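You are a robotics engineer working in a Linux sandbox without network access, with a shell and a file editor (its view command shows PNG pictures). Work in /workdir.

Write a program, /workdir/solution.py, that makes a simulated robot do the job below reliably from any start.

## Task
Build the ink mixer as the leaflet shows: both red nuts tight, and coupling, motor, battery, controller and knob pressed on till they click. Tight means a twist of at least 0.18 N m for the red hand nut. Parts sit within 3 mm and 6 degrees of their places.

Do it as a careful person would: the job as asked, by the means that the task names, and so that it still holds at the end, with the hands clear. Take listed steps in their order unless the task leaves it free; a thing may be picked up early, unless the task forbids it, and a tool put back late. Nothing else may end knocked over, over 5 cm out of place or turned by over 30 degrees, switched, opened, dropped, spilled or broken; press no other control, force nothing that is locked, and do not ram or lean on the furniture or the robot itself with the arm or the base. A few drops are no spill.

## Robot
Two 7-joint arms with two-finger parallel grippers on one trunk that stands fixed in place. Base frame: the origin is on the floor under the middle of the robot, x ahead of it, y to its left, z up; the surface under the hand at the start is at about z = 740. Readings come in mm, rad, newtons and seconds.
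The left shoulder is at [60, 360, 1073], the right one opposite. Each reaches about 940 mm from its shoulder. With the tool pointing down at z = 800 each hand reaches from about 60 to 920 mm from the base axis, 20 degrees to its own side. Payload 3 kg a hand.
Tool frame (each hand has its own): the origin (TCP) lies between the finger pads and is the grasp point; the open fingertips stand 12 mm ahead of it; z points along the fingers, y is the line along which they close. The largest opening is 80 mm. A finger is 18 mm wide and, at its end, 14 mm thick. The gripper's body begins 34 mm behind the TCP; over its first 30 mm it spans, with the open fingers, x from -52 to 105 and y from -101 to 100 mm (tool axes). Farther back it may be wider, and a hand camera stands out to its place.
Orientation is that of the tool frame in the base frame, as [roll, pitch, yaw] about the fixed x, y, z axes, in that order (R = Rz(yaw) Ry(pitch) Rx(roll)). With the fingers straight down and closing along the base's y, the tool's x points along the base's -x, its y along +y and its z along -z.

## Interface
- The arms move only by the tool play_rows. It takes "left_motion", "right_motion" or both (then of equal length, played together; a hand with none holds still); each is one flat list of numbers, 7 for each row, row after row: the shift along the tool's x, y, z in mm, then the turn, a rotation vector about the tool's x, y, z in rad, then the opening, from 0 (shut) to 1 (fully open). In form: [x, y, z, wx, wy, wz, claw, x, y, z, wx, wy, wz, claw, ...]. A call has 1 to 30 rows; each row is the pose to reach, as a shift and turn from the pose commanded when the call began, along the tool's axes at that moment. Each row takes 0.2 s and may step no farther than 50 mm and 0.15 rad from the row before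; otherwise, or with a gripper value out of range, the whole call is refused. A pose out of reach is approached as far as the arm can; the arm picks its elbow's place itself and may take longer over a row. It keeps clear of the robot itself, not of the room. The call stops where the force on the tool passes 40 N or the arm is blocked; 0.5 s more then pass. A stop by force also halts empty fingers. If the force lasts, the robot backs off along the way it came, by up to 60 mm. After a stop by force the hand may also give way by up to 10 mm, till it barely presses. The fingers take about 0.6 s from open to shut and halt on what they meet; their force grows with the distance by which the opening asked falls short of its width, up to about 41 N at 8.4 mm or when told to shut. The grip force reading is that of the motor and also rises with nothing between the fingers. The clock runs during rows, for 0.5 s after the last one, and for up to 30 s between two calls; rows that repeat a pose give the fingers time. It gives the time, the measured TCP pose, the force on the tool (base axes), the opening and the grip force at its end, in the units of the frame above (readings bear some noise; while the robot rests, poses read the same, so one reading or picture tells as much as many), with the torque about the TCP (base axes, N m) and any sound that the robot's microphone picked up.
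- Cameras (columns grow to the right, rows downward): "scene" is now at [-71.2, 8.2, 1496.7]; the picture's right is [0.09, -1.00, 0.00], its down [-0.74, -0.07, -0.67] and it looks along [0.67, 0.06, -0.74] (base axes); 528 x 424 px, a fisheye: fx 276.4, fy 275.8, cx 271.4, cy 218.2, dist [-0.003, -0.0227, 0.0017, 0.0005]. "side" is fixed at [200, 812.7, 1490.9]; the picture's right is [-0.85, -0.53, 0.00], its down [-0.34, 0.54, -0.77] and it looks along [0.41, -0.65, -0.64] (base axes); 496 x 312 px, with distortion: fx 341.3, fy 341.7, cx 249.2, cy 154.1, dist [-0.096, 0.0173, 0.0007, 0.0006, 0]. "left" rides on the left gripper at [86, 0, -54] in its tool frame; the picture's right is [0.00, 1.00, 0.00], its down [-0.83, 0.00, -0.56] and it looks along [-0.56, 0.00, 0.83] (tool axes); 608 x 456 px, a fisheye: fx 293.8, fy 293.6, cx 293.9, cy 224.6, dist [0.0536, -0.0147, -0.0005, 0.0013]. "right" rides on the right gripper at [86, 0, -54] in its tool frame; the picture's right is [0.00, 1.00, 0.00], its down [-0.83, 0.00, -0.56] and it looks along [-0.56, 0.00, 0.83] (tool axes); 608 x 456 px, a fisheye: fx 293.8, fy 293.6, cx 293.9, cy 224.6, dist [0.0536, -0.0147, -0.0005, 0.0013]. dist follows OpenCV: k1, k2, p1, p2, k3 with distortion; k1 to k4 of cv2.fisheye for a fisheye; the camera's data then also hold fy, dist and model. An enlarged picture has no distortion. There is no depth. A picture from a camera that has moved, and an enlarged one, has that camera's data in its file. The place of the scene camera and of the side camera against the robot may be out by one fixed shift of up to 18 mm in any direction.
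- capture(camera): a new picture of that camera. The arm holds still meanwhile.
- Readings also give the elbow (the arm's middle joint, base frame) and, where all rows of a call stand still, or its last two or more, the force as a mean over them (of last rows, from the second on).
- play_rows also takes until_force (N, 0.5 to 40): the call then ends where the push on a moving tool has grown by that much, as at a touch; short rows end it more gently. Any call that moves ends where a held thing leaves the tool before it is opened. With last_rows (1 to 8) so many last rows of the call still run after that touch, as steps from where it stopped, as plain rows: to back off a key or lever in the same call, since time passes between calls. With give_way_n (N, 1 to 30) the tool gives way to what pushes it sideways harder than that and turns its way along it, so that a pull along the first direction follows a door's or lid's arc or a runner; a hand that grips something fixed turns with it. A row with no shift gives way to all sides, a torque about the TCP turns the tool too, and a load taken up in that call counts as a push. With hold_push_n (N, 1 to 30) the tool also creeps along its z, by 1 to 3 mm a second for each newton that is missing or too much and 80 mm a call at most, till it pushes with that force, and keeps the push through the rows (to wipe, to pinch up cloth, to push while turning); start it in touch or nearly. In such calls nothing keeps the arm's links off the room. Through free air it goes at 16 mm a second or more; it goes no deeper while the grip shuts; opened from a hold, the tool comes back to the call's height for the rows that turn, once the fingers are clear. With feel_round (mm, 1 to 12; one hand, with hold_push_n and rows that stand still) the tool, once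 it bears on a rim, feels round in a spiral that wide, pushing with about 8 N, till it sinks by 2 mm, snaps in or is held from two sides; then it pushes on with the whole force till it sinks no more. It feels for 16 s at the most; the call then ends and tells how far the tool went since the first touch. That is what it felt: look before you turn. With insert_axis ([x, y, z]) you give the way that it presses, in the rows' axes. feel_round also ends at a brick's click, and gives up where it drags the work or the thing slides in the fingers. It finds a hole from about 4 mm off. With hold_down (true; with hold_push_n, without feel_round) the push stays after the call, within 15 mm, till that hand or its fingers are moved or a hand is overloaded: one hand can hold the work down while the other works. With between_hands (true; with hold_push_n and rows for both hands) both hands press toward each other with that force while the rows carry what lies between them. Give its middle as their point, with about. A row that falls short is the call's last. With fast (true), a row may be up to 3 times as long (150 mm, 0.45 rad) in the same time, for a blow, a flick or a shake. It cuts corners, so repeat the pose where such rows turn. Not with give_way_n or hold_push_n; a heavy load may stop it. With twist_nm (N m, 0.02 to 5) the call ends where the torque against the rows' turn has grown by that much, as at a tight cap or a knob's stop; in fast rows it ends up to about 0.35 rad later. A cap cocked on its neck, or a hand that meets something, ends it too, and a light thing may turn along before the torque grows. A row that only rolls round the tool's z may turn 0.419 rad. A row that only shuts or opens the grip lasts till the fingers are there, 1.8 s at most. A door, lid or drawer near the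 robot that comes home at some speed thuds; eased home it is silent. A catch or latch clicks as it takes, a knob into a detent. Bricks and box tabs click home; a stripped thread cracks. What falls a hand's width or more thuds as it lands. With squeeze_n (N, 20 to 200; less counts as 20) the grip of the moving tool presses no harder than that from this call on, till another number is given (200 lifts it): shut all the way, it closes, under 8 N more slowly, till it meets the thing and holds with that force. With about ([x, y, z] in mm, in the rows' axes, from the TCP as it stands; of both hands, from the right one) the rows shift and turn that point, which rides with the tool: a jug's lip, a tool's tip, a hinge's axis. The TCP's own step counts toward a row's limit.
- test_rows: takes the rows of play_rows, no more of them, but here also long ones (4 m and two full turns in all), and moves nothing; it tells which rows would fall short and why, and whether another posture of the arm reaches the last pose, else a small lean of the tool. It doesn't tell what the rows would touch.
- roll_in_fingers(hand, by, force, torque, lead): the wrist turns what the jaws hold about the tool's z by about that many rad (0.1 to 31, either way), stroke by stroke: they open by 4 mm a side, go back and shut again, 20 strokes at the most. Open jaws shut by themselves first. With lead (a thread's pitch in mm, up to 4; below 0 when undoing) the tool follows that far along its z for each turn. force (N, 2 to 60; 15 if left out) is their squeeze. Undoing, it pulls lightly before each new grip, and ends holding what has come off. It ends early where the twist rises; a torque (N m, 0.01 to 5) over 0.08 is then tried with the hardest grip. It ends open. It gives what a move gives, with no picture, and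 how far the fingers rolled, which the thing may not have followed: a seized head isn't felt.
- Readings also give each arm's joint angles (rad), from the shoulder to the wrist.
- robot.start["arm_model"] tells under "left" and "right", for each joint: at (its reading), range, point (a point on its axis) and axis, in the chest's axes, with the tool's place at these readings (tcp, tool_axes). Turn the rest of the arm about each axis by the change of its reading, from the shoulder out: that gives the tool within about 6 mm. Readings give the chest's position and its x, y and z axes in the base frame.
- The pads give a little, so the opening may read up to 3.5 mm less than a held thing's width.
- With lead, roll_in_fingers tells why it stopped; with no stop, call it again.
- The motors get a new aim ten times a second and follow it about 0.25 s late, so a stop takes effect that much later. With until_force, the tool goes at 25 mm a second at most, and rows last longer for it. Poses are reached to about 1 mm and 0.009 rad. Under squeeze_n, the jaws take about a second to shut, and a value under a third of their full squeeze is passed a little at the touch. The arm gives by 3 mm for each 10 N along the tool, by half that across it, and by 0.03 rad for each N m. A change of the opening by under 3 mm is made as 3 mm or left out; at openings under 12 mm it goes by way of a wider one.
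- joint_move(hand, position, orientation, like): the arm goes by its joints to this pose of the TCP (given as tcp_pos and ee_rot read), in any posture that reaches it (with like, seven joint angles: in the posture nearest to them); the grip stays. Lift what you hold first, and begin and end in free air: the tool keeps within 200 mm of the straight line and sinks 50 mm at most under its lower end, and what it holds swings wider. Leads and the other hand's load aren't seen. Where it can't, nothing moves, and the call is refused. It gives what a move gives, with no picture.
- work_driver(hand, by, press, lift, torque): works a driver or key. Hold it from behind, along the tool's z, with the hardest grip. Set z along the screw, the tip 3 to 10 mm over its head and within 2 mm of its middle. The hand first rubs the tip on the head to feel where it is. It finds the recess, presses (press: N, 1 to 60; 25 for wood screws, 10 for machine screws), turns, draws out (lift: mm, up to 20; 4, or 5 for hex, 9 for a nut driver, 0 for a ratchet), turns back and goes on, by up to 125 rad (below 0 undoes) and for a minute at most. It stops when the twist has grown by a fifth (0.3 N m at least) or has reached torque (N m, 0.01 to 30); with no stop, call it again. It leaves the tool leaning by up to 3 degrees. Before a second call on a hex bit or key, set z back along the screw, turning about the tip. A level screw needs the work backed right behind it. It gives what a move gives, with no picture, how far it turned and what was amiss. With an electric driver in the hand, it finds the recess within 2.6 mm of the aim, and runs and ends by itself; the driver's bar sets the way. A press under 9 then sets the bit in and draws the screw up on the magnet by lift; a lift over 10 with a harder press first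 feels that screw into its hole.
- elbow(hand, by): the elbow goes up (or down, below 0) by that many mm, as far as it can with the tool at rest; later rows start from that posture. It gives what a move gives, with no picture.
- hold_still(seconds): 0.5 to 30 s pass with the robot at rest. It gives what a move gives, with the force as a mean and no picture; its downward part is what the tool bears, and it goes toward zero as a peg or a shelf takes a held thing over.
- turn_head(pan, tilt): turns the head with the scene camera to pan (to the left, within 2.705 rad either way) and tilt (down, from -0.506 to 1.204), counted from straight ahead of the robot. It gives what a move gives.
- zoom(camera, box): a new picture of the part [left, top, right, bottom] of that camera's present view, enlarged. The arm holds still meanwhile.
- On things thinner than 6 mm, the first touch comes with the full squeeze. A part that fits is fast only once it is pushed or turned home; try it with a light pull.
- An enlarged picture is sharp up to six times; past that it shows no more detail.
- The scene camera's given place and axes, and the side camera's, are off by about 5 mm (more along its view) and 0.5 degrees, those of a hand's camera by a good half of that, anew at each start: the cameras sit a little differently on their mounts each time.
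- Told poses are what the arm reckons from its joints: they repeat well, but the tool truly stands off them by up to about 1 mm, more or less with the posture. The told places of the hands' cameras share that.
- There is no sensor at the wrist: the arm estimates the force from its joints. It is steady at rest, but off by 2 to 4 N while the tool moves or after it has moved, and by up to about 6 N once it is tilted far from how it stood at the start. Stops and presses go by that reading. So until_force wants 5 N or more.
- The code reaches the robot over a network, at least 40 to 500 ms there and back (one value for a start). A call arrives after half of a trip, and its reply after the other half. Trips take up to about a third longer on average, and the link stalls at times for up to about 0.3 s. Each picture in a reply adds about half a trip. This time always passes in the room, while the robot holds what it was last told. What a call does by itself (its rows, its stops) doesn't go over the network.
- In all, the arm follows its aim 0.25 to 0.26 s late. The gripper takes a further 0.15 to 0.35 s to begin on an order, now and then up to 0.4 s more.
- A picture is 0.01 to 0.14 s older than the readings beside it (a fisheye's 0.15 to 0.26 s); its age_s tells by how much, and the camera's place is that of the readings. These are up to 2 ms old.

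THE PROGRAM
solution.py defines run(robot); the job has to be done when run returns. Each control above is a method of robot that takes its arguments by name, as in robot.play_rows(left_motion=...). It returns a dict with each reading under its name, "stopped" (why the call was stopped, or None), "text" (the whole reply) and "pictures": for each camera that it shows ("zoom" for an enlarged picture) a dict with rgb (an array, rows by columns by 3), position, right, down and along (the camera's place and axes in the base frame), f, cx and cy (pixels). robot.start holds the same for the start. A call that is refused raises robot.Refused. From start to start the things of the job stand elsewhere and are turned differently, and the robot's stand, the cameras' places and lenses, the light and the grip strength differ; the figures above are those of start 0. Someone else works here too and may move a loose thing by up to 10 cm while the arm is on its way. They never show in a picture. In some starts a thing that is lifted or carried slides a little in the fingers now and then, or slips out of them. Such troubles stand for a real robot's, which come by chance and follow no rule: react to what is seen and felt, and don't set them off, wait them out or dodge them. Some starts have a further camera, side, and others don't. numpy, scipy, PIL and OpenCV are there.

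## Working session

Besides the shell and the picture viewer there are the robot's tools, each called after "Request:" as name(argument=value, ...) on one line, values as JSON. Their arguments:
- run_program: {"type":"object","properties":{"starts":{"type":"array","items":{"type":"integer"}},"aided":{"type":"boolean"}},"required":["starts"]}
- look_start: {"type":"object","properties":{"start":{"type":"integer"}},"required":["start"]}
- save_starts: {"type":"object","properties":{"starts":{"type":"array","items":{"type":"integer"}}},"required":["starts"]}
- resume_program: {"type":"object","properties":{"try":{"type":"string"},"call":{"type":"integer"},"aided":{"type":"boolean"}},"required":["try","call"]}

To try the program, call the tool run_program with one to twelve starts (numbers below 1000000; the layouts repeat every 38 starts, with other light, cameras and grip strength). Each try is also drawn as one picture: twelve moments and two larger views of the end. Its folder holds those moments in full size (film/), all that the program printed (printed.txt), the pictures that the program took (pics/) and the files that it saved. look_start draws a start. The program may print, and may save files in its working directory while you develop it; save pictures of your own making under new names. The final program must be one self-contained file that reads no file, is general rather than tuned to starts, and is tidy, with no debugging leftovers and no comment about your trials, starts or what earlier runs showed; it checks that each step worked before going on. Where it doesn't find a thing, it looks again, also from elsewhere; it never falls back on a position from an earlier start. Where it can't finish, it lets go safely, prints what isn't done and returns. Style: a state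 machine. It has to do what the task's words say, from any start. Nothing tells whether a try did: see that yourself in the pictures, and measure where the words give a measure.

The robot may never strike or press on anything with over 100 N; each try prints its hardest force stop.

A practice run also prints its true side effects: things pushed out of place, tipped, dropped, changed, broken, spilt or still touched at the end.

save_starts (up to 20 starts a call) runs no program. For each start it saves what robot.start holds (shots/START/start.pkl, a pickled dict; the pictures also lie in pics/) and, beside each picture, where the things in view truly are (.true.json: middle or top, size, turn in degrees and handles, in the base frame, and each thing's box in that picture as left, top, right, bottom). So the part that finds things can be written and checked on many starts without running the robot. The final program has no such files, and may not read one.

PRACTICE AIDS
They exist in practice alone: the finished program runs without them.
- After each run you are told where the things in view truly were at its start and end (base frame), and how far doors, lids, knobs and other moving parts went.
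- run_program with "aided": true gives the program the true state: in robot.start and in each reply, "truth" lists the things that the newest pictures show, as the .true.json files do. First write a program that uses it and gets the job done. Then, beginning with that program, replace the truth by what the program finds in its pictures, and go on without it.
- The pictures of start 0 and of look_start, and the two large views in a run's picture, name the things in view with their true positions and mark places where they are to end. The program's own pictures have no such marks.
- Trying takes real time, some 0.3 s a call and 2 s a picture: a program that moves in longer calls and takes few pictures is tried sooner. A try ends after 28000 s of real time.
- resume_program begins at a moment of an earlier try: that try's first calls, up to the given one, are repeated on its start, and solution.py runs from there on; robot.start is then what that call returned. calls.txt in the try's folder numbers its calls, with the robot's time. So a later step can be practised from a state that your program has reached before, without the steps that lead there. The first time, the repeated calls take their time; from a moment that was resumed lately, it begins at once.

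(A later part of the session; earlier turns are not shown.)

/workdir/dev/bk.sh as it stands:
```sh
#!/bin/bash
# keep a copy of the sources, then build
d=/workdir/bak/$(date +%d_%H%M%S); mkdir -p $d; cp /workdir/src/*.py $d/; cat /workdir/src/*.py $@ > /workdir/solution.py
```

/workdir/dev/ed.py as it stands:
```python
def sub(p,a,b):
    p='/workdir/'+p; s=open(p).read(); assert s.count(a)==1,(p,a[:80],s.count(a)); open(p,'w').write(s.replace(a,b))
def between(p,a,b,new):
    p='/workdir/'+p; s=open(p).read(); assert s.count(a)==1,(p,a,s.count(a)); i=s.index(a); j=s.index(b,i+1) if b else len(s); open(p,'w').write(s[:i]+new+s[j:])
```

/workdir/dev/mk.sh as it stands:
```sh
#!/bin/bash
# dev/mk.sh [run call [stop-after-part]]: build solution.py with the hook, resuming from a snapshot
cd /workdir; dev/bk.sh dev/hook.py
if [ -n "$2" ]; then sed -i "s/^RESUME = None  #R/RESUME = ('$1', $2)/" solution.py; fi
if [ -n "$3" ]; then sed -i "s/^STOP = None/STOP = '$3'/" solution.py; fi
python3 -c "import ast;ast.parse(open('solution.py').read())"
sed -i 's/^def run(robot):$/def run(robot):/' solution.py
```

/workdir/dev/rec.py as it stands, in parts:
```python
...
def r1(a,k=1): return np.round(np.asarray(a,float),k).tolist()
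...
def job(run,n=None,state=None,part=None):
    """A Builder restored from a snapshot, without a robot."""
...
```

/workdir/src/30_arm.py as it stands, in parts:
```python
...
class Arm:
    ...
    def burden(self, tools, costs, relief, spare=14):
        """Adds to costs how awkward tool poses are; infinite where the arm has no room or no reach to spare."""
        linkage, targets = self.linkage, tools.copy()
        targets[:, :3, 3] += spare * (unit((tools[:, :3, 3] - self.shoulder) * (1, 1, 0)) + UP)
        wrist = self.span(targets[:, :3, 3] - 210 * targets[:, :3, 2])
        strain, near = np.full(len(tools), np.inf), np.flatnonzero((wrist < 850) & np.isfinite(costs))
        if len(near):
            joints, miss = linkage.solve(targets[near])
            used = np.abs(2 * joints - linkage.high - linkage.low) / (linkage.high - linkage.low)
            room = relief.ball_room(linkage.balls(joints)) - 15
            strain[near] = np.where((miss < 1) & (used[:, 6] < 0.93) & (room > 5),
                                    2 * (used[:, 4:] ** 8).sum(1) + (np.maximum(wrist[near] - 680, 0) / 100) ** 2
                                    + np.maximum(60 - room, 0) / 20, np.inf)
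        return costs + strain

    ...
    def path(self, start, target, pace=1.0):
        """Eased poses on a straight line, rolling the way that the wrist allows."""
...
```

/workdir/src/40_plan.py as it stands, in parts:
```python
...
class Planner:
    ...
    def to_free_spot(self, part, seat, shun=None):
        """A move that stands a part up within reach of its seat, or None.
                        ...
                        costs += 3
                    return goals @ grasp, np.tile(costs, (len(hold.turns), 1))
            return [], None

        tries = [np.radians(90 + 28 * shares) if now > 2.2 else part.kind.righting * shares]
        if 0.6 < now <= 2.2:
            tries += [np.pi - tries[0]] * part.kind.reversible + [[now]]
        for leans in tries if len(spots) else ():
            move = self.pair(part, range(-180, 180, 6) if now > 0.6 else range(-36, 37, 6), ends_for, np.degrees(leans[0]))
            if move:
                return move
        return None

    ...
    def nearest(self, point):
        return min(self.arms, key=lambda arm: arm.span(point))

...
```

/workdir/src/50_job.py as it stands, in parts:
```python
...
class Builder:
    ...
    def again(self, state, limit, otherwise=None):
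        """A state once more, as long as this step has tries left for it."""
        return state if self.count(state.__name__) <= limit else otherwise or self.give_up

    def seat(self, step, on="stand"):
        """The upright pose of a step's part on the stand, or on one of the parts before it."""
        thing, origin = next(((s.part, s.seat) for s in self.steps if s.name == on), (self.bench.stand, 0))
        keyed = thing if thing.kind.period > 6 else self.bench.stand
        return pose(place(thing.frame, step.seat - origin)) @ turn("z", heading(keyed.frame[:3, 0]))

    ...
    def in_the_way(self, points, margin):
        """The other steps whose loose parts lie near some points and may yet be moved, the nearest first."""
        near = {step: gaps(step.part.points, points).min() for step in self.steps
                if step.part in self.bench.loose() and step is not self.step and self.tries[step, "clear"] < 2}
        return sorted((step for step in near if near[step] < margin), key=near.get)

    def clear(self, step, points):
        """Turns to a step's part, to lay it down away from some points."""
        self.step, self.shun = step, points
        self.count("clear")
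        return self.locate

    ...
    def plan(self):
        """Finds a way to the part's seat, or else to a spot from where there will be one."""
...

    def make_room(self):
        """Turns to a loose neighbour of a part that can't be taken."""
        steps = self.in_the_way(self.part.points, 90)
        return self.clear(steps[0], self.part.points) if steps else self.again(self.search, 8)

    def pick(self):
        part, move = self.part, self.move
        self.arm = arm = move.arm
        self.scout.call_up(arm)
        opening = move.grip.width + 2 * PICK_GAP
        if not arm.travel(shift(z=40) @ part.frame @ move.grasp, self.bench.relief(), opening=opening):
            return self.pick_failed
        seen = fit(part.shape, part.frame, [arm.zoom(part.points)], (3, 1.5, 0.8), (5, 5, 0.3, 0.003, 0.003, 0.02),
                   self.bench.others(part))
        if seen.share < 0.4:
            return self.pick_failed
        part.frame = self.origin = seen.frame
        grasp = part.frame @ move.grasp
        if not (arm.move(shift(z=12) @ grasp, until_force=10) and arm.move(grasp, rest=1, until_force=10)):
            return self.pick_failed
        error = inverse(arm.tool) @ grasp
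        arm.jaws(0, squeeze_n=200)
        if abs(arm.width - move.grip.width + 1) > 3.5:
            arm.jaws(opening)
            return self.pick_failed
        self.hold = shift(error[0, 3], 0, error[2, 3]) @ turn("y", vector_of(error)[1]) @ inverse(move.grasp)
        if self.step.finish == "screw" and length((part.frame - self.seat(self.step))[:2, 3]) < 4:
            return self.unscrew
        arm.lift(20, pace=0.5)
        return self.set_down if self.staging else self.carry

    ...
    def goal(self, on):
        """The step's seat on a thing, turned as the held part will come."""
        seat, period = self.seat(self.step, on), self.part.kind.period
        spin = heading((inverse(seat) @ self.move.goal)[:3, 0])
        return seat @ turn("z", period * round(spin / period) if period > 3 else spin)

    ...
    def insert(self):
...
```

```bash
cd /workdir && python3 - <<'E'
import sys; sys.path.insert(0,'dev')
from ed import *
A='src/30_arm.py'; J='src/50_job.py'; P='src/40_plan.py'
sub(A,'''np.where((miss < 1) & (used[:, 6] < 0.93) & (room > 5),
                                    2 * (used''','''np.where((miss < 5) & (used[:, 6] < 0.93) & (room > 5),
                                    np.maximum(miss - 1, 0) + 2 * (used''')
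sub(P,'range(-36, 37, 6)','range(-54, 55, 6)')
between(J,'''    def make_room(self):''','''    def pick(self):''','''    def make_room(self):
        """Turns to a loose part without which this one could be taken, or else to the nearest one on the arm's way."""
        part = self.part
        way = np.vstack([part.points, np.linspace(part.middle, self.planner.nearest(part.middle).shoulder, 30)[:11]])
        steps = self.in_the_way(way, 130)
        for step in steps:
            frame, step.part.frame = step.part.frame, None
            move = self.planner.to_free_spot(part, self.seat(self.step))
            step.part.frame = frame
            if move:
                return self.clear(step, way)
        return self.clear(steps[0], way) if steps and self.tries[self.step, "make_room"] > 1 else self.again(self.search, 8)

''')
E
grep -n "np.maximum(miss" -A2 src/30_arm.py; dev/mk.sh; cd dev; cat > p3.py <<'E'
from rec import *
import time
J=job(sys.argv[1],int(sys.argv[2]),'plan'); t=time.time(); s=J.plan(); print(s.__name__,time.time()-t); t=time.time()
if s.__name__=='make_room':
    s=J.make_room(); print(s.__name__,J.part.name,r1(J.part.middle),time.time()-t); t=time.time()
    s=J.plan(); print(s.__name__,r1(J.move.goal[:3,3]),time.time()-t)
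E
python3 p3.py 034_start148 179
```

```text
143:                                    np.maximum(miss - 1, 0) + 2 * (used[:, 4:] ** 8).sum(1) + (np.maximum(wrist[near] - 680, 0) / 100) ** 2
144-                                    + np.maximum(60 - room, 0) / 20, np.inf)
145-        return costs + strain
make_room 5.434857368469238
locate spacer [720.0, 370.0, 791.8] 8.14415454864502
pick [560.0, 610.0, 740.0] 0.3202657699584961
```

```bash
cd /workdir && dev/mk.sh 034_start148 179 && wc -l solution.py src/*
```

```text
  2273 solution.py
   111 src/00_head.py
   210 src/10_shapes.py
   151 src/15_parts.py
   348 src/20_vision.py
   287 src/25_bench.py
   273 src/30_arm.py
   244 src/40_plan.py
    95 src/45_scout.py
   440 src/50_job.py
  4432 total
```

Request:
resume_program(try="034_start148", call=179)

```text
start 148: the program ran to its end; ended at 2017 s after 453 calls; force stops 1, the hardest at 40 N; side effects: none; picture: runs/035_start148/film.png
truly, at the start (base frame, mm): mixer stand middle [798.0, 73.0, 801.0], turned 116.0 degrees; mixing beaker middle [833.0, 536.0, 780.0], turned 149.0 degrees; stirring paddle middle [844.0, 366.0, 806.0], turned 102.0 degrees; splash lid middle [937.0, 461.0, 756.0], turned -9.0 degrees; spacer tube middle [720.0, 370.0, 792.0], turned 112.0 degrees; spacer tube middle [694.0, 577.0, 752.0], turned 1.0 degrees; mixer bridge middle [883.0, -246.0, 756.0], turned -177.0 degrees; shaft bush middle [717.0, 415.0, 756.0], turned 175.0 degrees; red hand nut middle [646.0, -30.0, 749.0], turned -126.0 degrees; red hand nut middle [698.0, -216.0, 757.0], turned 60.0 degrees; drive coupling middle [641.0, 505.0, 757.0], turned 44.0 degrees; mixer motor middle [629.0, 305.0, 772.0], turned -168.0 degrees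; battery pack middle [734.0, -374.0, 763.0], turned -96.0 degrees; speed controller middle [702.0, -142.0, 763.0], turned -157.0 degrees; speed knob middle [543.0, -284.0, 749.0], turned -88.0 degrees; mixer parts board middle [780.0, 365.0, 752.0], turned -90.0 degrees
truly, at the end (base frame, mm): mixer stand middle [595.0, 52.0, 801.0], turned 120.0 degrees; mixing beaker middle [600.0, 42.0, 789.0], turned 135.0 degrees; stirring paddle middle [600.0, 43.0, 816.0], turned 105.0 degrees; splash lid middle [599.0, 42.0, 826.0], turned -68.0 degrees; spacer tube middle [632.0, -14.0, 798.0], turned 126.0 degrees; spacer tube middle [558.0, 117.0, 798.0], turned 44.0 degrees; mixer bridge middle [594.0, 52.0, 850.0], turned 120.0 degrees; shaft bush middle [600.0, 43.0, 852.0], turned 171.0 degrees; red hand nut middle [558.0, 117.0, 861.0], turned -77.0 degrees; red hand nut middle [632.0, -14.0, 861.0], turned 44.0 degrees; drive coupling middle [600.0, 43.0, 872.0], turned 44.0 degrees; mixer motor middle [599.0, 43.0, 894.0], turned 76.0 degrees; battery pack middle [551.0, 15.0, 872.0], turned -60.0 degrees; speed controller middle [648.0, 71.0, 868.0], turned 120.0 degrees; speed knob middle [648.0, 71.0, 883.0], turned -91.0 degrees; yellow t-shirt middle [525.0, -633.0, 772.0], its own corners (two of the hem, then the upper outer ends) [[520.0, -554.0, 741.0], [529.0, -626.0, 741.0], [426.0, -682.0, 741.0], [601.0, -578.0, 741.0]], the middle of its top edge [502.0, -717.0, 745.0], 21% lying open
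```

```bash
cd /workdir && python3 dev/sum.py 035; cat runs/035_start148/printed.txt | tail -30
```

```text
035_start148 t2006 NOPLAN MAKE_ROOM@179 spac@179 S lid@196 S spac@237 S brid@304 bush@327 nut@351 f f coup@409 moto@432 S batt@476 S f cont@527 S knob@584 PRESS_HOME@610 FINISH@630 
```

View /workdir/runs/035_start148/film.png

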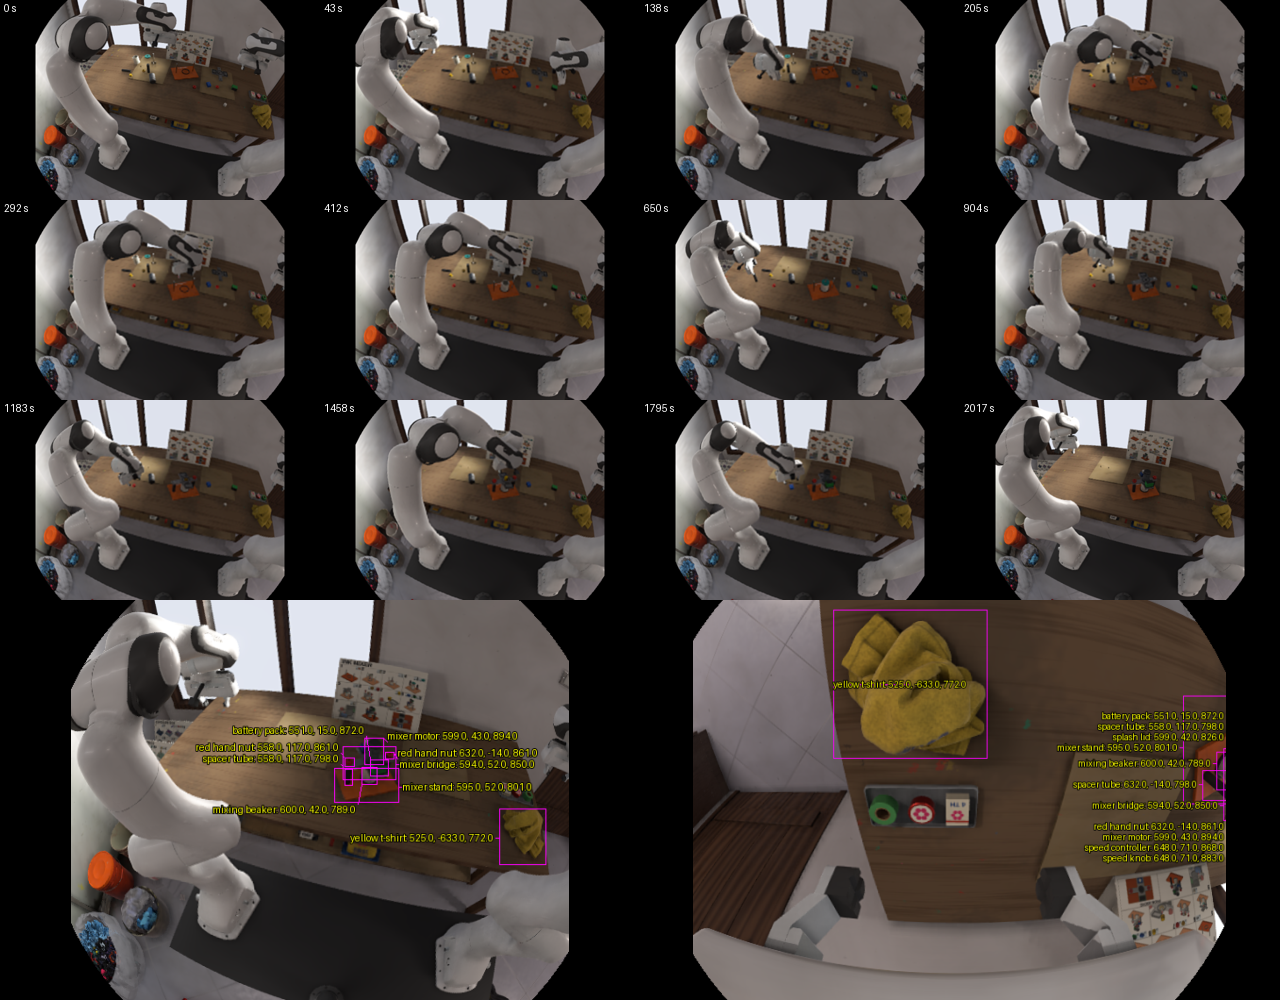

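```bash
cd /workdir && ls runs/035_start148 | head; cat dev/bk.sh; cat dev/mk.sh; cat dev/hook.py; cat src/00_head.py src/10_shapes.py
```

```text
calls.txt
dev.pkl
film
film.png
log.txt
pics
printed.txt
solution.py
#!/bin/bash
# keep a copy of the sources, then build
d=/workdir/bak/$(date +%d_%H%M%S); mkdir -p $d; cp /workdir/src/*.py $d/; cat /workdir/src/*.py $@ > /workdir/solution.py
#!/bin/bash
# dev/mk.sh [run call [stop-after-part]]: build solution.py with the hook, resuming from a snapshot
cd /workdir; dev/bk.sh dev/hook.py
if [ -n "$2" ]; then sed -i "s/^RESUME = None  #R/RESUME = ('$1', $2)/" solution.py; fi
if [ -n "$3" ]; then sed -i "s/^STOP = None/STOP = '$3'/" solution.py; fi
python3 -c "import ast;ast.parse(open('solution.py').read())"
sed -i 's/^def run(robot):$/def run(robot):/' solution.py


# ---- development hook (never part of the final program)
import pickle, time, os, types
RESUME = None  #R
_STD = ("time:", "left_", "right_", "chest", "head pan", "left joints", "right joints")
_n = [0]
import builtins
def _log(*a, **k):
    with open('log.txt', 'a') as f: builtins.print(*a, file=f)
_pics = []
_call = Link.call
def _r(a, k=1): return np.round(np.asarray(a, float), k).tolist()
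import re
def _short(t): return re.sub(r"; the commanded pose[^|]*", "", t.replace("the force on the tool changed by as much as was asked", "TOUCH")).replace("stopped in row", "row")
def _logged(self, control, **kw):
    before = self.reply
    r = _call(self, control, **kw); _n[0] += 1
    extra = [l for l in r["text"].splitlines() if l.strip() and not l.startswith(_STD + ("stops so far",))]
    opts = {k: v for k, v in kw.items() if not k.endswith("motion") and k != "insert_axis"}
    side = kw.get("hand") or ("left" if "left_motion" in kw else "right")
    if r["stopped"] == "refused": _log("     REFUSED", control, r["text"][:200])
    if control not in ("zoom", "capture") and (opts or r["stopped"] or extra):
        _log("     #%d %s %s at %s F%s w%.1f %s" % (_n[0], side[0], " ".join("%s=%s" % (k[:5], v) for k, v in opts.items()), _r(r[side + "_tcp_pos"]), _r(r[side + "_ft_force"], 0), r[side + "_gripper_width"], _short(" | ".join(extra))[:420]))
    if control not in ("zoom", "capture"): _post.append((_n[0], control, side, r[side + "_joint angles"], r[side + "_elbow"], r[side + "_tcp_pos"], r[side + "_ee_rot"]))
    return r
_post = []
Link.call = _logged
_pinit = Picture.__init__
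def _pi(self, data, camera, blinds=()):
    _pinit(self, data, camera, blinds); self.n = _n[0]; self.raw = {k: v for k, v in data.items() if k != "rgb"}
Picture.__init__ = _pi
def _fs(f): return "%s L%.1f sh%.2f ev%.0f sc%.2f" % (_r(f.frame[:3, 3]), np.degrees(lean(f.frame)), f.share, f.evidence, f.score) if f.frame is not None else "-"
_recs = []
def _bench(B): return dict(clutter=B.clutter, top=B.top, stand=B.stand.frame, fix=[(t.name, t.frame) for t in B.fixtures], parts=[{k: v for k, v in p.__dict__.items() if k not in ("kind", "shape")} for p in B.parts])
def _pp(P): return [dict(n=p.n, raw=p.raw, mount=p.camera.mount, grey=p.camera.grey, blinds=[f for _, f in p.blinds]) for p in P]
def _wrap(cls, name, show, pics):
    f = getattr(cls, name)
    def g(self, *a, **k):
        B = self if isinstance(self, Bench) else self.bench
        rec = dict(what=name, n=_n[0], bench=_bench(B), pics=_pp(pics(a)))
        before = {id(t): t.frame for t in B.things()}; before["hold"] = getattr(self, "hold", None)
        if a and isinstance(a[0], Thing): rec["part"] = B.parts.index(a[0])
        if name == "measure_hold": rec.update(part=B.parts.index(self.part), hold=self.hold, tool=self.arm.tool)
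        k7[0] = "turns" in k
        r = f(self, *a, **k); rec["after"] = _bench(B); _recs.append(rec)
        if name == "recognise": rec["best"] = r[0].frame
        _log("    ", name, [p["n"] for p in rec["pics"]], show(self, a, r, before)); return r
    setattr(cls, name, g)
_fit = fit; _last = [None]
def fit(*a, **k):
    _last[0] = _fit(*a, **k); _lasts.append(_last[0]); del _lasts[:-7]; return _last[0]
_lasts, k7 = [], [False]
_wrap(Bench, "recognise", lambda s, a, r, b: _fs(r[0]) + " rival " + _fs(r[1]), lambda a: a[1])
_wrap(Bench, "track_mixer", lambda s, a, r, b: "%s sh%.2f d%s rot%s" % (r, max(f.share for f in _lasts[-7 if len(_lasts) > 6 and k7[0] else -1:]), _r((s.stand.frame - b[id(s.stand)])[:3, 3]), _r(1000 * vector_of(s.stand.frame @ inverse(b[id(s.stand)])), 0)), lambda a: a[0])
_wrap(Builder, "measure_hold", lambda s, a, r, b: "%s sh%.2f d%s rot%s" % (r, _fit(s.part.shape, s.part.frame, a[:1], (0.7,)).share, _r(place(s.hold, s.part.shape.centre) - place(b["hold"], s.part.shape.centre)), _r(1000 * vector_of(s.hold @ inverse(b["hold"])), 0)), lambda a: a[:1])
_seen = [None]; _inspect = Scout.inspect
def _insp(self, *a):
    _seen[0] = _inspect(self, *a); return _seen[0]
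Scout.inspect = _insp
_travel = Arm.travel
def _trav(self, target, *a, **k):
    r = _travel(self, target, *a, **k)
    if not r: _log("     TRAVEL SHORT", self.side, "miss %.0f" % self.misses(target), "to", _r(target[:3, 3], 0), "tilt %.0f" % tilt_of(target), "joints", _r(self.reading("joint angles"), 2))
    return r
Arm.travel = _trav
_wrap(Bench, "tune", lambda s, a, r, b: "%s sh%.2f d%s" % (r, _last[0].share, _r((s.stand.frame - b[id(s.stand)])[:3, 3])), lambda a: a[1])
_wrap(Bench, "review", lambda s, a, r, b: "", lambda a: a[1])
_wrap(Bench, "read_survey", lambda s, a, r, b: r, lambda a: a[0])
def _snap(J, state):
    return dict(state=state.__name__, n=_n[0], bench=_bench(J.bench), arms=[(a.camera.mount, a.camera.grey, a.opening) for a in J.planner.arms],
                step=J.steps.index(J.step) if J.step else None, part=J.steps.index(J.step) if J.step else None, tries={(J.steps.index(s) if s else None, k): v for (s, k), v in J.tries.items()}, shun=J.shun, drawn=J.drawn, hold=J.hold, staging=J.staging, origin=J.origin, doubtful=J.doubtful, flags=[(s.fast, s.shaken) for s in J.steps], failed=list(J.planner.failed),
                arm=J.planner.arms.index(J.arm) if J.arm else None,
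                move=J.move and (J.planner.arms.index(J.move.arm), J.move.grasp, J.move.grip.__dict__, J.move.goal))
def _restore(J, s):
    B, d, A = J.bench, s["bench"], J.planner.arms
    B.clutter, B.top, B.stand.frame = d["clutter"], d["top"], d["stand"]; B.fixtures = [Thing(*t) for t in d["fix"]]
    for p, v in zip(B.parts, d["parts"]): p.__dict__.update(v)
    for a, v in zip(A, s["arms"]): a.camera.mount, a.camera.grey, a.opening = v
    J.step = None if s["step"] is None else J.steps[s["step"]]; J.shun, J.drawn = s.get("shun"), s.get("drawn", s["step"] is not None)
    J.tries, J.hold, J.staging = Counter({(None if k[0] is None else J.steps[k[0]], k[1]): v for k, v in s["tries"].items() if isinstance(k, tuple)}), s["hold"], s["staging"]; J.arm = None if s["arm"] is None else A[s["arm"]]
    J.origin, J.doubtful, J.planner.failed = s.get("origin"), s.get("doubtful", False), s.get("failed", [])
    for t, v in zip(J.steps, s.get("flags", [(t.part.fitted, False) for t in J.steps])): t.fast, t.shaken = v
    if s["move"]: J.move = Move(A[s["move"][0]], s["move"][1], types.SimpleNamespace(**s["move"][2]), s["move"][3])
    _n[0] = s["n"]
    return getattr(J, s["state"])
def run(robot):
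    first, snaps = robot.start, []
    if RESUME:
        saved = pickle.load(open("/workdir/runs/%s/dev.pkl" % RESUME[0], "rb")); first = saved["first"]
        J = Builder(types.SimpleNamespace(start=first)); J.link.robot, J.link.reply = robot, robot.start
        snaps = [s for s in saved["snaps"] if s["n"] <= RESUME[1]]
        s = [s for s in snaps if s["n"] == RESUME[1]][0]; state = _restore(J, s); snaps = [s for s in snaps if s["n"] < RESUME[1]]
    else:
        J = Builder(robot); state = J.survey
    try:
        while state:
            snaps.append(_snap(J, state)); name = state.__name__
            if name == "next_step" and STOP and J.step and J.step.name == STOP: break
            _log("[%d] t%.0f %s %s" % (_n[0], J.link.reply["time"], name, J.part.name if J.step else ""), flush=True)
            state = state()
            if name == "plan" and not J.move: _log("     NO PLAN")
            if name == "plan" and J.move:
                m = J.move; T = J.part.frame @ m.grasp; E = m.goal @ m.grasp
                _log("     %s %s w%d z%.0f tilt %.0f->%.0f lean %.0f->%.0f to %s" % ("STAGE" if J.staging else "SEAT", m.arm.side, m.grip.width, m.grasp[2, 3], tilt_of(T) * np.sign(T[2, 0]), tilt_of(E) * np.sign(E[2, 0]), np.degrees(lean(J.part.frame)), np.degrees(lean(m.goal)), _r(m.goal[:2, 3], 0)))
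            if name == "check" and J.step.part.frame is not None:
                _log("     seat error", _r(local(J.seat(J.step, J.step.socket), J.step.part.frame[:3, 3])), _fs(_seen[0]) if _seen[0] else None, "fast" * J.step.fast)
            if name in ("survey", "search"):
                _log("     found", " ".join("%s%s" % (p.name[:3], "?" if p.frame is None else "(%.0f,%.0f L%.0f)" % (*p.middle[:2], np.degrees(lean(p.frame)))) for p in J.bench.parts if not p.fitted))
            if name in ("survey", "tune_cameras"):
                _log("     mounts", [(_r(a.camera.mount[:3, 3]), _r(1000 * vector_of(a.camera.mount), 0)) for a in J.planner.arms], "stand", _r(J.bench.stand.frame[:3, 3]))
    finally:
        pickle.dump(dict(first={k: v for k, v in first.items()}, snaps=snaps, recs=_recs, post=_post), open("dev.pkl", "wb"))
STOP = None
"""Builds the ink mixer as its leaflet shows.

Every part is found by fitting its edges to pictures of the hand cameras. A part that lies
tipped or out of reach is first stood on a free spot of the table. It is then carried over its
place, measured in the fingers, set in by feel and checked in a new picture.
Lengths are in mm, angles in rad and poses 4 x 4 matrices in the base frame.
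"""
import re
from collections import Counter
from functools import cached_property
from itertools import product

import cv2
import numpy as np
from scipy.ndimage import grey_dilation
from scipy.spatial import cKDTree
from scipy.spatial.transform import Rotation

TABLE = 740.0
BOARD = 748.0
UP = np.array([0.0, 0.0, 1.0])


# ------------------------------------------------------------------ poses

def pose(position=(0, 0, 0), rotation=None):
    result = np.eye(4)
    result[:3, 3] = position
    if rotation is not None:
        result[:3, :3] = rotation
    return result


def turn(axis, angle):
    return pose(rotation=Rotation.from_euler(axis, angle).as_matrix())


def shift(x=0.0, y=0.0, z=0.0):
    return pose((x, y, z))


def rotation_of(vector):
    return cv2.Rodrigues(np.asarray(vector, float))[0]


def vector_of(rotation):
    return Rotation.from_matrix(rotation[..., :3, :3]).as_rotvec()


def inverse(frame):
    return np.linalg.inv(frame)


def place(frame, points):
    """Points given in a frame, as seen from outside it."""
    return points @ frame[:3, :3].T + frame[:3, 3]


def local(frame, points):
    """Points as seen from a frame."""
    return (points - frame[:3, 3]) @ frame[:3, :3]


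def dot(a, b):
    return np.einsum("...i,...i->...", a, b)


def length(vectors):
    return np.sqrt(dot(vectors, vectors))


def unit(vectors):
    return vectors / (length(vectors)[..., None] + 1e-12)


def gaps(points, others):
    """How far each point is from the nearest of some others, seen from above."""
    return cKDTree(others[:, :2]).query(points[:, :2])[0]


def wrap(angle, period=2 * np.pi):
    return (angle + period / 2) % period - period / 2


def heading(vector):
    return np.arctan2(vector[..., 1], vector[..., 0])


def lean(frame):
    """The angle between a frame's z axis and the vertical."""
    return np.arccos(np.clip(frame[..., 2, 2], -1, 1))


def swing(a, b):
    """The smallest rotation that takes direction a to direction b."""
    axis = np.cross(a, b)
    if length(axis) < 1e-9:
        axis = np.cross(a, (1.0, 0.0, 0.0) if abs(a[0]) < 0.9 else (0.0, 1.0, 0.0))
    return rotation_of(unit(axis) * np.arccos(np.clip(dot(a, b), -1, 1)))


def upright(frame, pivot):
    """A frame turned about a pivot till its z axis is vertical."""
    return nudged(frame, np.r_[0, 0, 0, vector_of(swing(frame[:3, 2], UP))], pivot)


def nudged(frame, step, pivot):
    """A frame shifted by step[:3] and turned by step[3:] about a pivot."""
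    rotation = rotation_of(step[3:])
    return pose(pivot + step[:3] - rotation @ pivot, rotation) @ frame


# ------------------------------------------------------------------ shapes

def spiral(count):
    """Directions spread evenly over the sphere."""
    z, angle = (np.arange(count) + 0.5) * 2 / count - 1, np.arange(count) * 2.39996
    return np.c_[np.sqrt(1 - z * z) * np.cos(angle), np.sqrt(1 - z * z) * np.sin(angle), z]


SIGHTS = spiral(300)


class Solid:
    """An upright prism: round for one size, square-cornered for two, with a like hole.

    lobes is (count, depth) for a wavy outline. Edges are rounded by bevel.
    """

    def __init__(self, size, z, hole=None, at=(0, 0), bevel=0.5, lobes=None, seen=True):
        self.round = np.isscalar(size)
        self.half = np.array(size, float) / 2
        self.hole = None if hole is None else np.array(hole, float) / 2
        self.low, self.high = z
        self.at = np.array(at, float)
        self.bevel, self.lobes, self.seen = bevel, lobes, seen

    def outline(self, half, lobes, spacing):
        """Points round a cross-section, with their outward normals."""
        if self.round:
            count, depth = lobes or (0, 0)
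            steps = max(16, int(2 * np.pi * half / spacing))
            angle = (np.arange(steps) + 0.5) * 2 * np.pi / steps
            radius = half - depth * (1 - np.cos(count * angle)) / 2
            normal = angle + np.arctan(depth * count * np.sin(count * angle) / 2 / radius)
            return (radius[:, None] * np.c_[np.cos(angle), np.sin(angle)],
                    np.c_[np.cos(normal), np.sin(normal)])
        points, normals = [], []
        for axis in (0, 1):
            steps = max(2, int(2 * half[1 - axis] / spacing))
            along = (np.arange(steps) + 0.5) * 2 / steps - 1
            for side in (-1, 1):
                normal = side * np.eye(2)[axis]
                points.append((normal + np.outer(along, np.eye(2)[1 - axis])) * half)
                normals.append(np.tile(normal, (steps, 1)))
        return np.vstack(points), np.vstack(normals)

    def creases(self, spacing):
        """Rows of a point on an edge, the normals of its two faces and its rounding."""
        rows = []
        for half, lobes, out in ((self.half, self.lobes, 1), (self.hole, None, -1)):
            if half is None:
                continue
            points, normals = self.outline(half, lobes, spacing)
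            for z, face in ((self.low, -1), (self.high, 1)):
                rows += [(*(p + self.at), z, *(out * n), 0, 0, 0, face, self.bevel)
                         for p, n in zip(points, normals)]
        if not self.round:
            rows += [(*(self.at + self.half * (x, y)), z, x, 0, 0, 0, y, 0, self.bevel)
                     for z in self.heights(spacing) for x in (-1, 1) for y in (-1, 1)]
        return rows

    def flanks(self, spacing):
        """Rows of a point on the axis and a signed radius: a round wall's two contours."""
        if not self.round or self.lobes:
            return []
        return [(*self.at, z, side * self.half) for z in self.heights(spacing) for side in (-1, 1)]

    def heights(self, spacing):
        steps = max(1, int((self.high - self.low) / spacing))
        return self.low + (np.arange(steps) + 0.5) * (self.high - self.low) / steps

    def sideways(self, flat, half):
        if self.round:
            return np.hypot(flat[..., 0], flat[..., 1]) - half
        x, y = np.abs(flat[..., 0]) - half[0], np.abs(flat[..., 1]) - half[1]
        return np.where((x > 0) & (y > 0), np.hypot(x, y), np.maximum(x, y))

    def distance(self, points):
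        """How far points are outside the solid; negative inside."""
        flat = points[..., :2] - self.at
        side = self.sideways(flat, self.half)
        if self.hole is not None:
            side = np.maximum(side, -self.sideways(flat, self.hole))
        end = np.maximum(self.low - points[..., 2], points[..., 2] - self.high)
        return np.where((side > 0) & (end > 0), np.hypot(side, end), np.maximum(side, end))

    def skin(self, spacing):
        """Points all over the solid's surface."""
        half = self.half * np.ones(2)
        spans = [(-half[0], half[0]), (-half[1], half[1]), (self.low, self.high)]
        grid = np.meshgrid(*[np.linspace(a, b, 2 + int((b - a) / spacing)) for a, b in spans])
        points = np.stack(grid, -1).reshape(-1, 3) + (*self.at, 0)
        return points[np.abs(self.distance(points) + 0.3 * spacing * self.round) <= 0.5 * spacing]

    def hides(self, points, eye, grow):
        """Whether the solid, grown by some mm, stands between each point and the eye."""
        start = points - (*self.at, 0)
        ray = eye - points + 1e-9
        first, last = np.zeros(len(points)), np.ones(len(points))
        slabs = [(2, self.low - grow, self.high + grow)]
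        if self.round:
            radius = self.half + grow - (self.lobes[1] if self.lobes else 0)
            square = dot(ray[:, :2], ray[:, :2])
            middle = -dot(start[:, :2], ray[:, :2]) / square
            span = middle ** 2 - (dot(start[:, :2], start[:, :2]) - radius ** 2) / square
            span = np.sign(span) * np.sqrt(np.abs(span))
            first, last = np.maximum(first, middle - span), np.minimum(last, middle + span)
        else:
            slabs += [(axis, -self.half[axis] - grow, self.half[axis] + grow) for axis in (0, 1)]
        for axis, low, high in slabs:
            a, b = (low - start[:, axis]) / ray[:, axis], (high - start[:, axis]) / ray[:, axis]
            first, last = np.maximum(first, np.minimum(a, b)), np.minimum(last, np.maximum(a, b))
        hidden = first < last
        if self.hole is not None:
            walls = [self.sideways(start + ray * t[:, None], self.hole - grow) for t in (first, last)]
            hidden &= np.maximum(*walls) > 0
        return hidden


class Shape:
    """A rigid thing made of solids, with sample points along its edges.

    mouths are the rims of drilled holes, as (x, y, z, diameter).
    """

    def __init__(self, *solids, mouths=(), spacing=1.5):
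        self.solids, self.spacing = solids, spacing
        seen = [solid for solid in solids if solid.seen]
        creases = []
        for solid in seen:
            rows = np.array(solid.creases(spacing))
            point, a, b = rows[:, :3], 0.1 * rows[:, 3:6], 0.1 * rows[:, 6:9]
            beside_a, beside_b, across = (
                sum((other.distance(point + step) < 0 for other in solids if other is not solid), np.zeros(len(rows))) > 0
                for step in (a - b, b - a, a + b))
            creases.append(rows[np.where(across, ~(beside_a & beside_b), ~(beside_a | beside_b))])
        for x, y, z, diameter in mouths:
            points, normals = Solid(diameter, (0, z)).outline(diameter / 2, None, spacing)
            creases.append([(*(p + (x, y)), z, *-n, 0, 0, 0, 1, 0.5) for p, n in zip(points, normals)])
        self.creases = np.vstack(creases)
        self.flanks = np.array([row for solid in seen for row in solid.flanks(spacing)]).reshape(-1, 4)
        self.points = np.array([(*(p + solid.at), z) for solid in solids
                                for p in solid.outline(solid.half, None, 5.0)[0]
                                for z in np.linspace(solid.low, solid.high, 2 + int((solid.high - solid.low) / 9))])
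        self.centre = (self.points.min(0) + self.points.max(0)) / 2
        self.radius = length(self.points - self.centre).max()
        random = np.random.default_rng(0).uniform(self.points.min(0), self.points.max(0), (4000, 3))
        self.inside = random[np.argsort(self.distance(random).clip(-2), kind="stable")[:12]]

    @cached_property
    def skin(self):
        return np.vstack([solid.skin(1.4) for solid in self.solids])

    @cached_property
    def sketches(self):
        """For each of the SIGHTS, a few edge points with their directions."""
        sketches = []
        for sight in SIGHTS:
            points, along, contour = self.edges(self.centre + (250 + self.radius) * sight)
            total = np.cumsum(length(np.cross(along, sight)) * np.where(contour, 1, 0.5))
            sketches.append(np.c_[points, along][np.searchsorted(total, (np.arange(48) + 0.5) / 48 * total[-1])])
        return np.array(sketches, np.float32)

    def distance(self, points):
        return np.min([solid.distance(points) for solid in self.solids], axis=0)

    def hides(self, points, eye, grow):
        return np.any([solid.hides(points, eye, grow) for solid in self.solids], axis=0)

    def edges(self, eye):
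        """The edges seen from an eye: points, directions and whether each bounds a surface."""
        corner, a, b, bevel = np.split(self.creases, (3, 6, 9), axis=1)
        sight = unit(eye - corner)
        faces_a, faces_b = dot(a, sight) > 0, dot(b, sight) > 0
        along, contour = np.cross(a, b), faces_a != faces_b
        out = unit(np.cross(along, sight))
        out = np.where(contour[:, None], out * np.sign(dot(out, a + b))[:, None], (a + b) * np.sqrt(0.5))
        front = faces_a | faces_b
        axis, radius = self.flanks[:, :3], self.flanks[:, 3:]
        away = length((eye - axis)[:, :2])[:, None] + 1e-9
        toward = (eye - axis) * (1, 1, 0) / away
        near = np.minimum(np.abs(radius) / away, 1)
        flank = axis + np.abs(radius) * near * toward + radius * np.sqrt(1 - near ** 2) * np.cross(UP, toward)
        points = np.vstack([(corner + bevel * (out - a - b))[front], flank])
        along = np.vstack([along[front], np.tile(UP, (len(flank), 1))])
        contour = np.r_[contour[front], np.ones(len(flank), bool)]
        free = ~self.hides(points + 0.3 * unit(eye - points), eye, -0.55)
        return points[free], along[free], contour[free]



class Group:
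    """Several (shape, frame) that move as one, as a shape in the first one's frame."""

    spacing = 2.5

    def __init__(self, members):
        self.members = [(shape, inverse(members[0][1]) @ frame) for shape, frame in members]
        self.centre, self.radius = members[0][0].centre, members[0][0].radius

    def edges(self, eye):
        edges = []
        for shape, frame in self.members:
            points, along, contour = shape.edges(local(frame, eye))
            points, free = place(frame, points), np.ones(len(points), bool)
            for other, there in self.members:
                if there is not frame:
                    free &= ~other.hides(local(there, points + 0.5 * unit(eye - points)), local(there, eye), -0.55)
            edges.append((points[free], along[free] @ frame[:3, :3].T, contour[free]))
        return [np.concatenate(column) for column in zip(*edges)]
```

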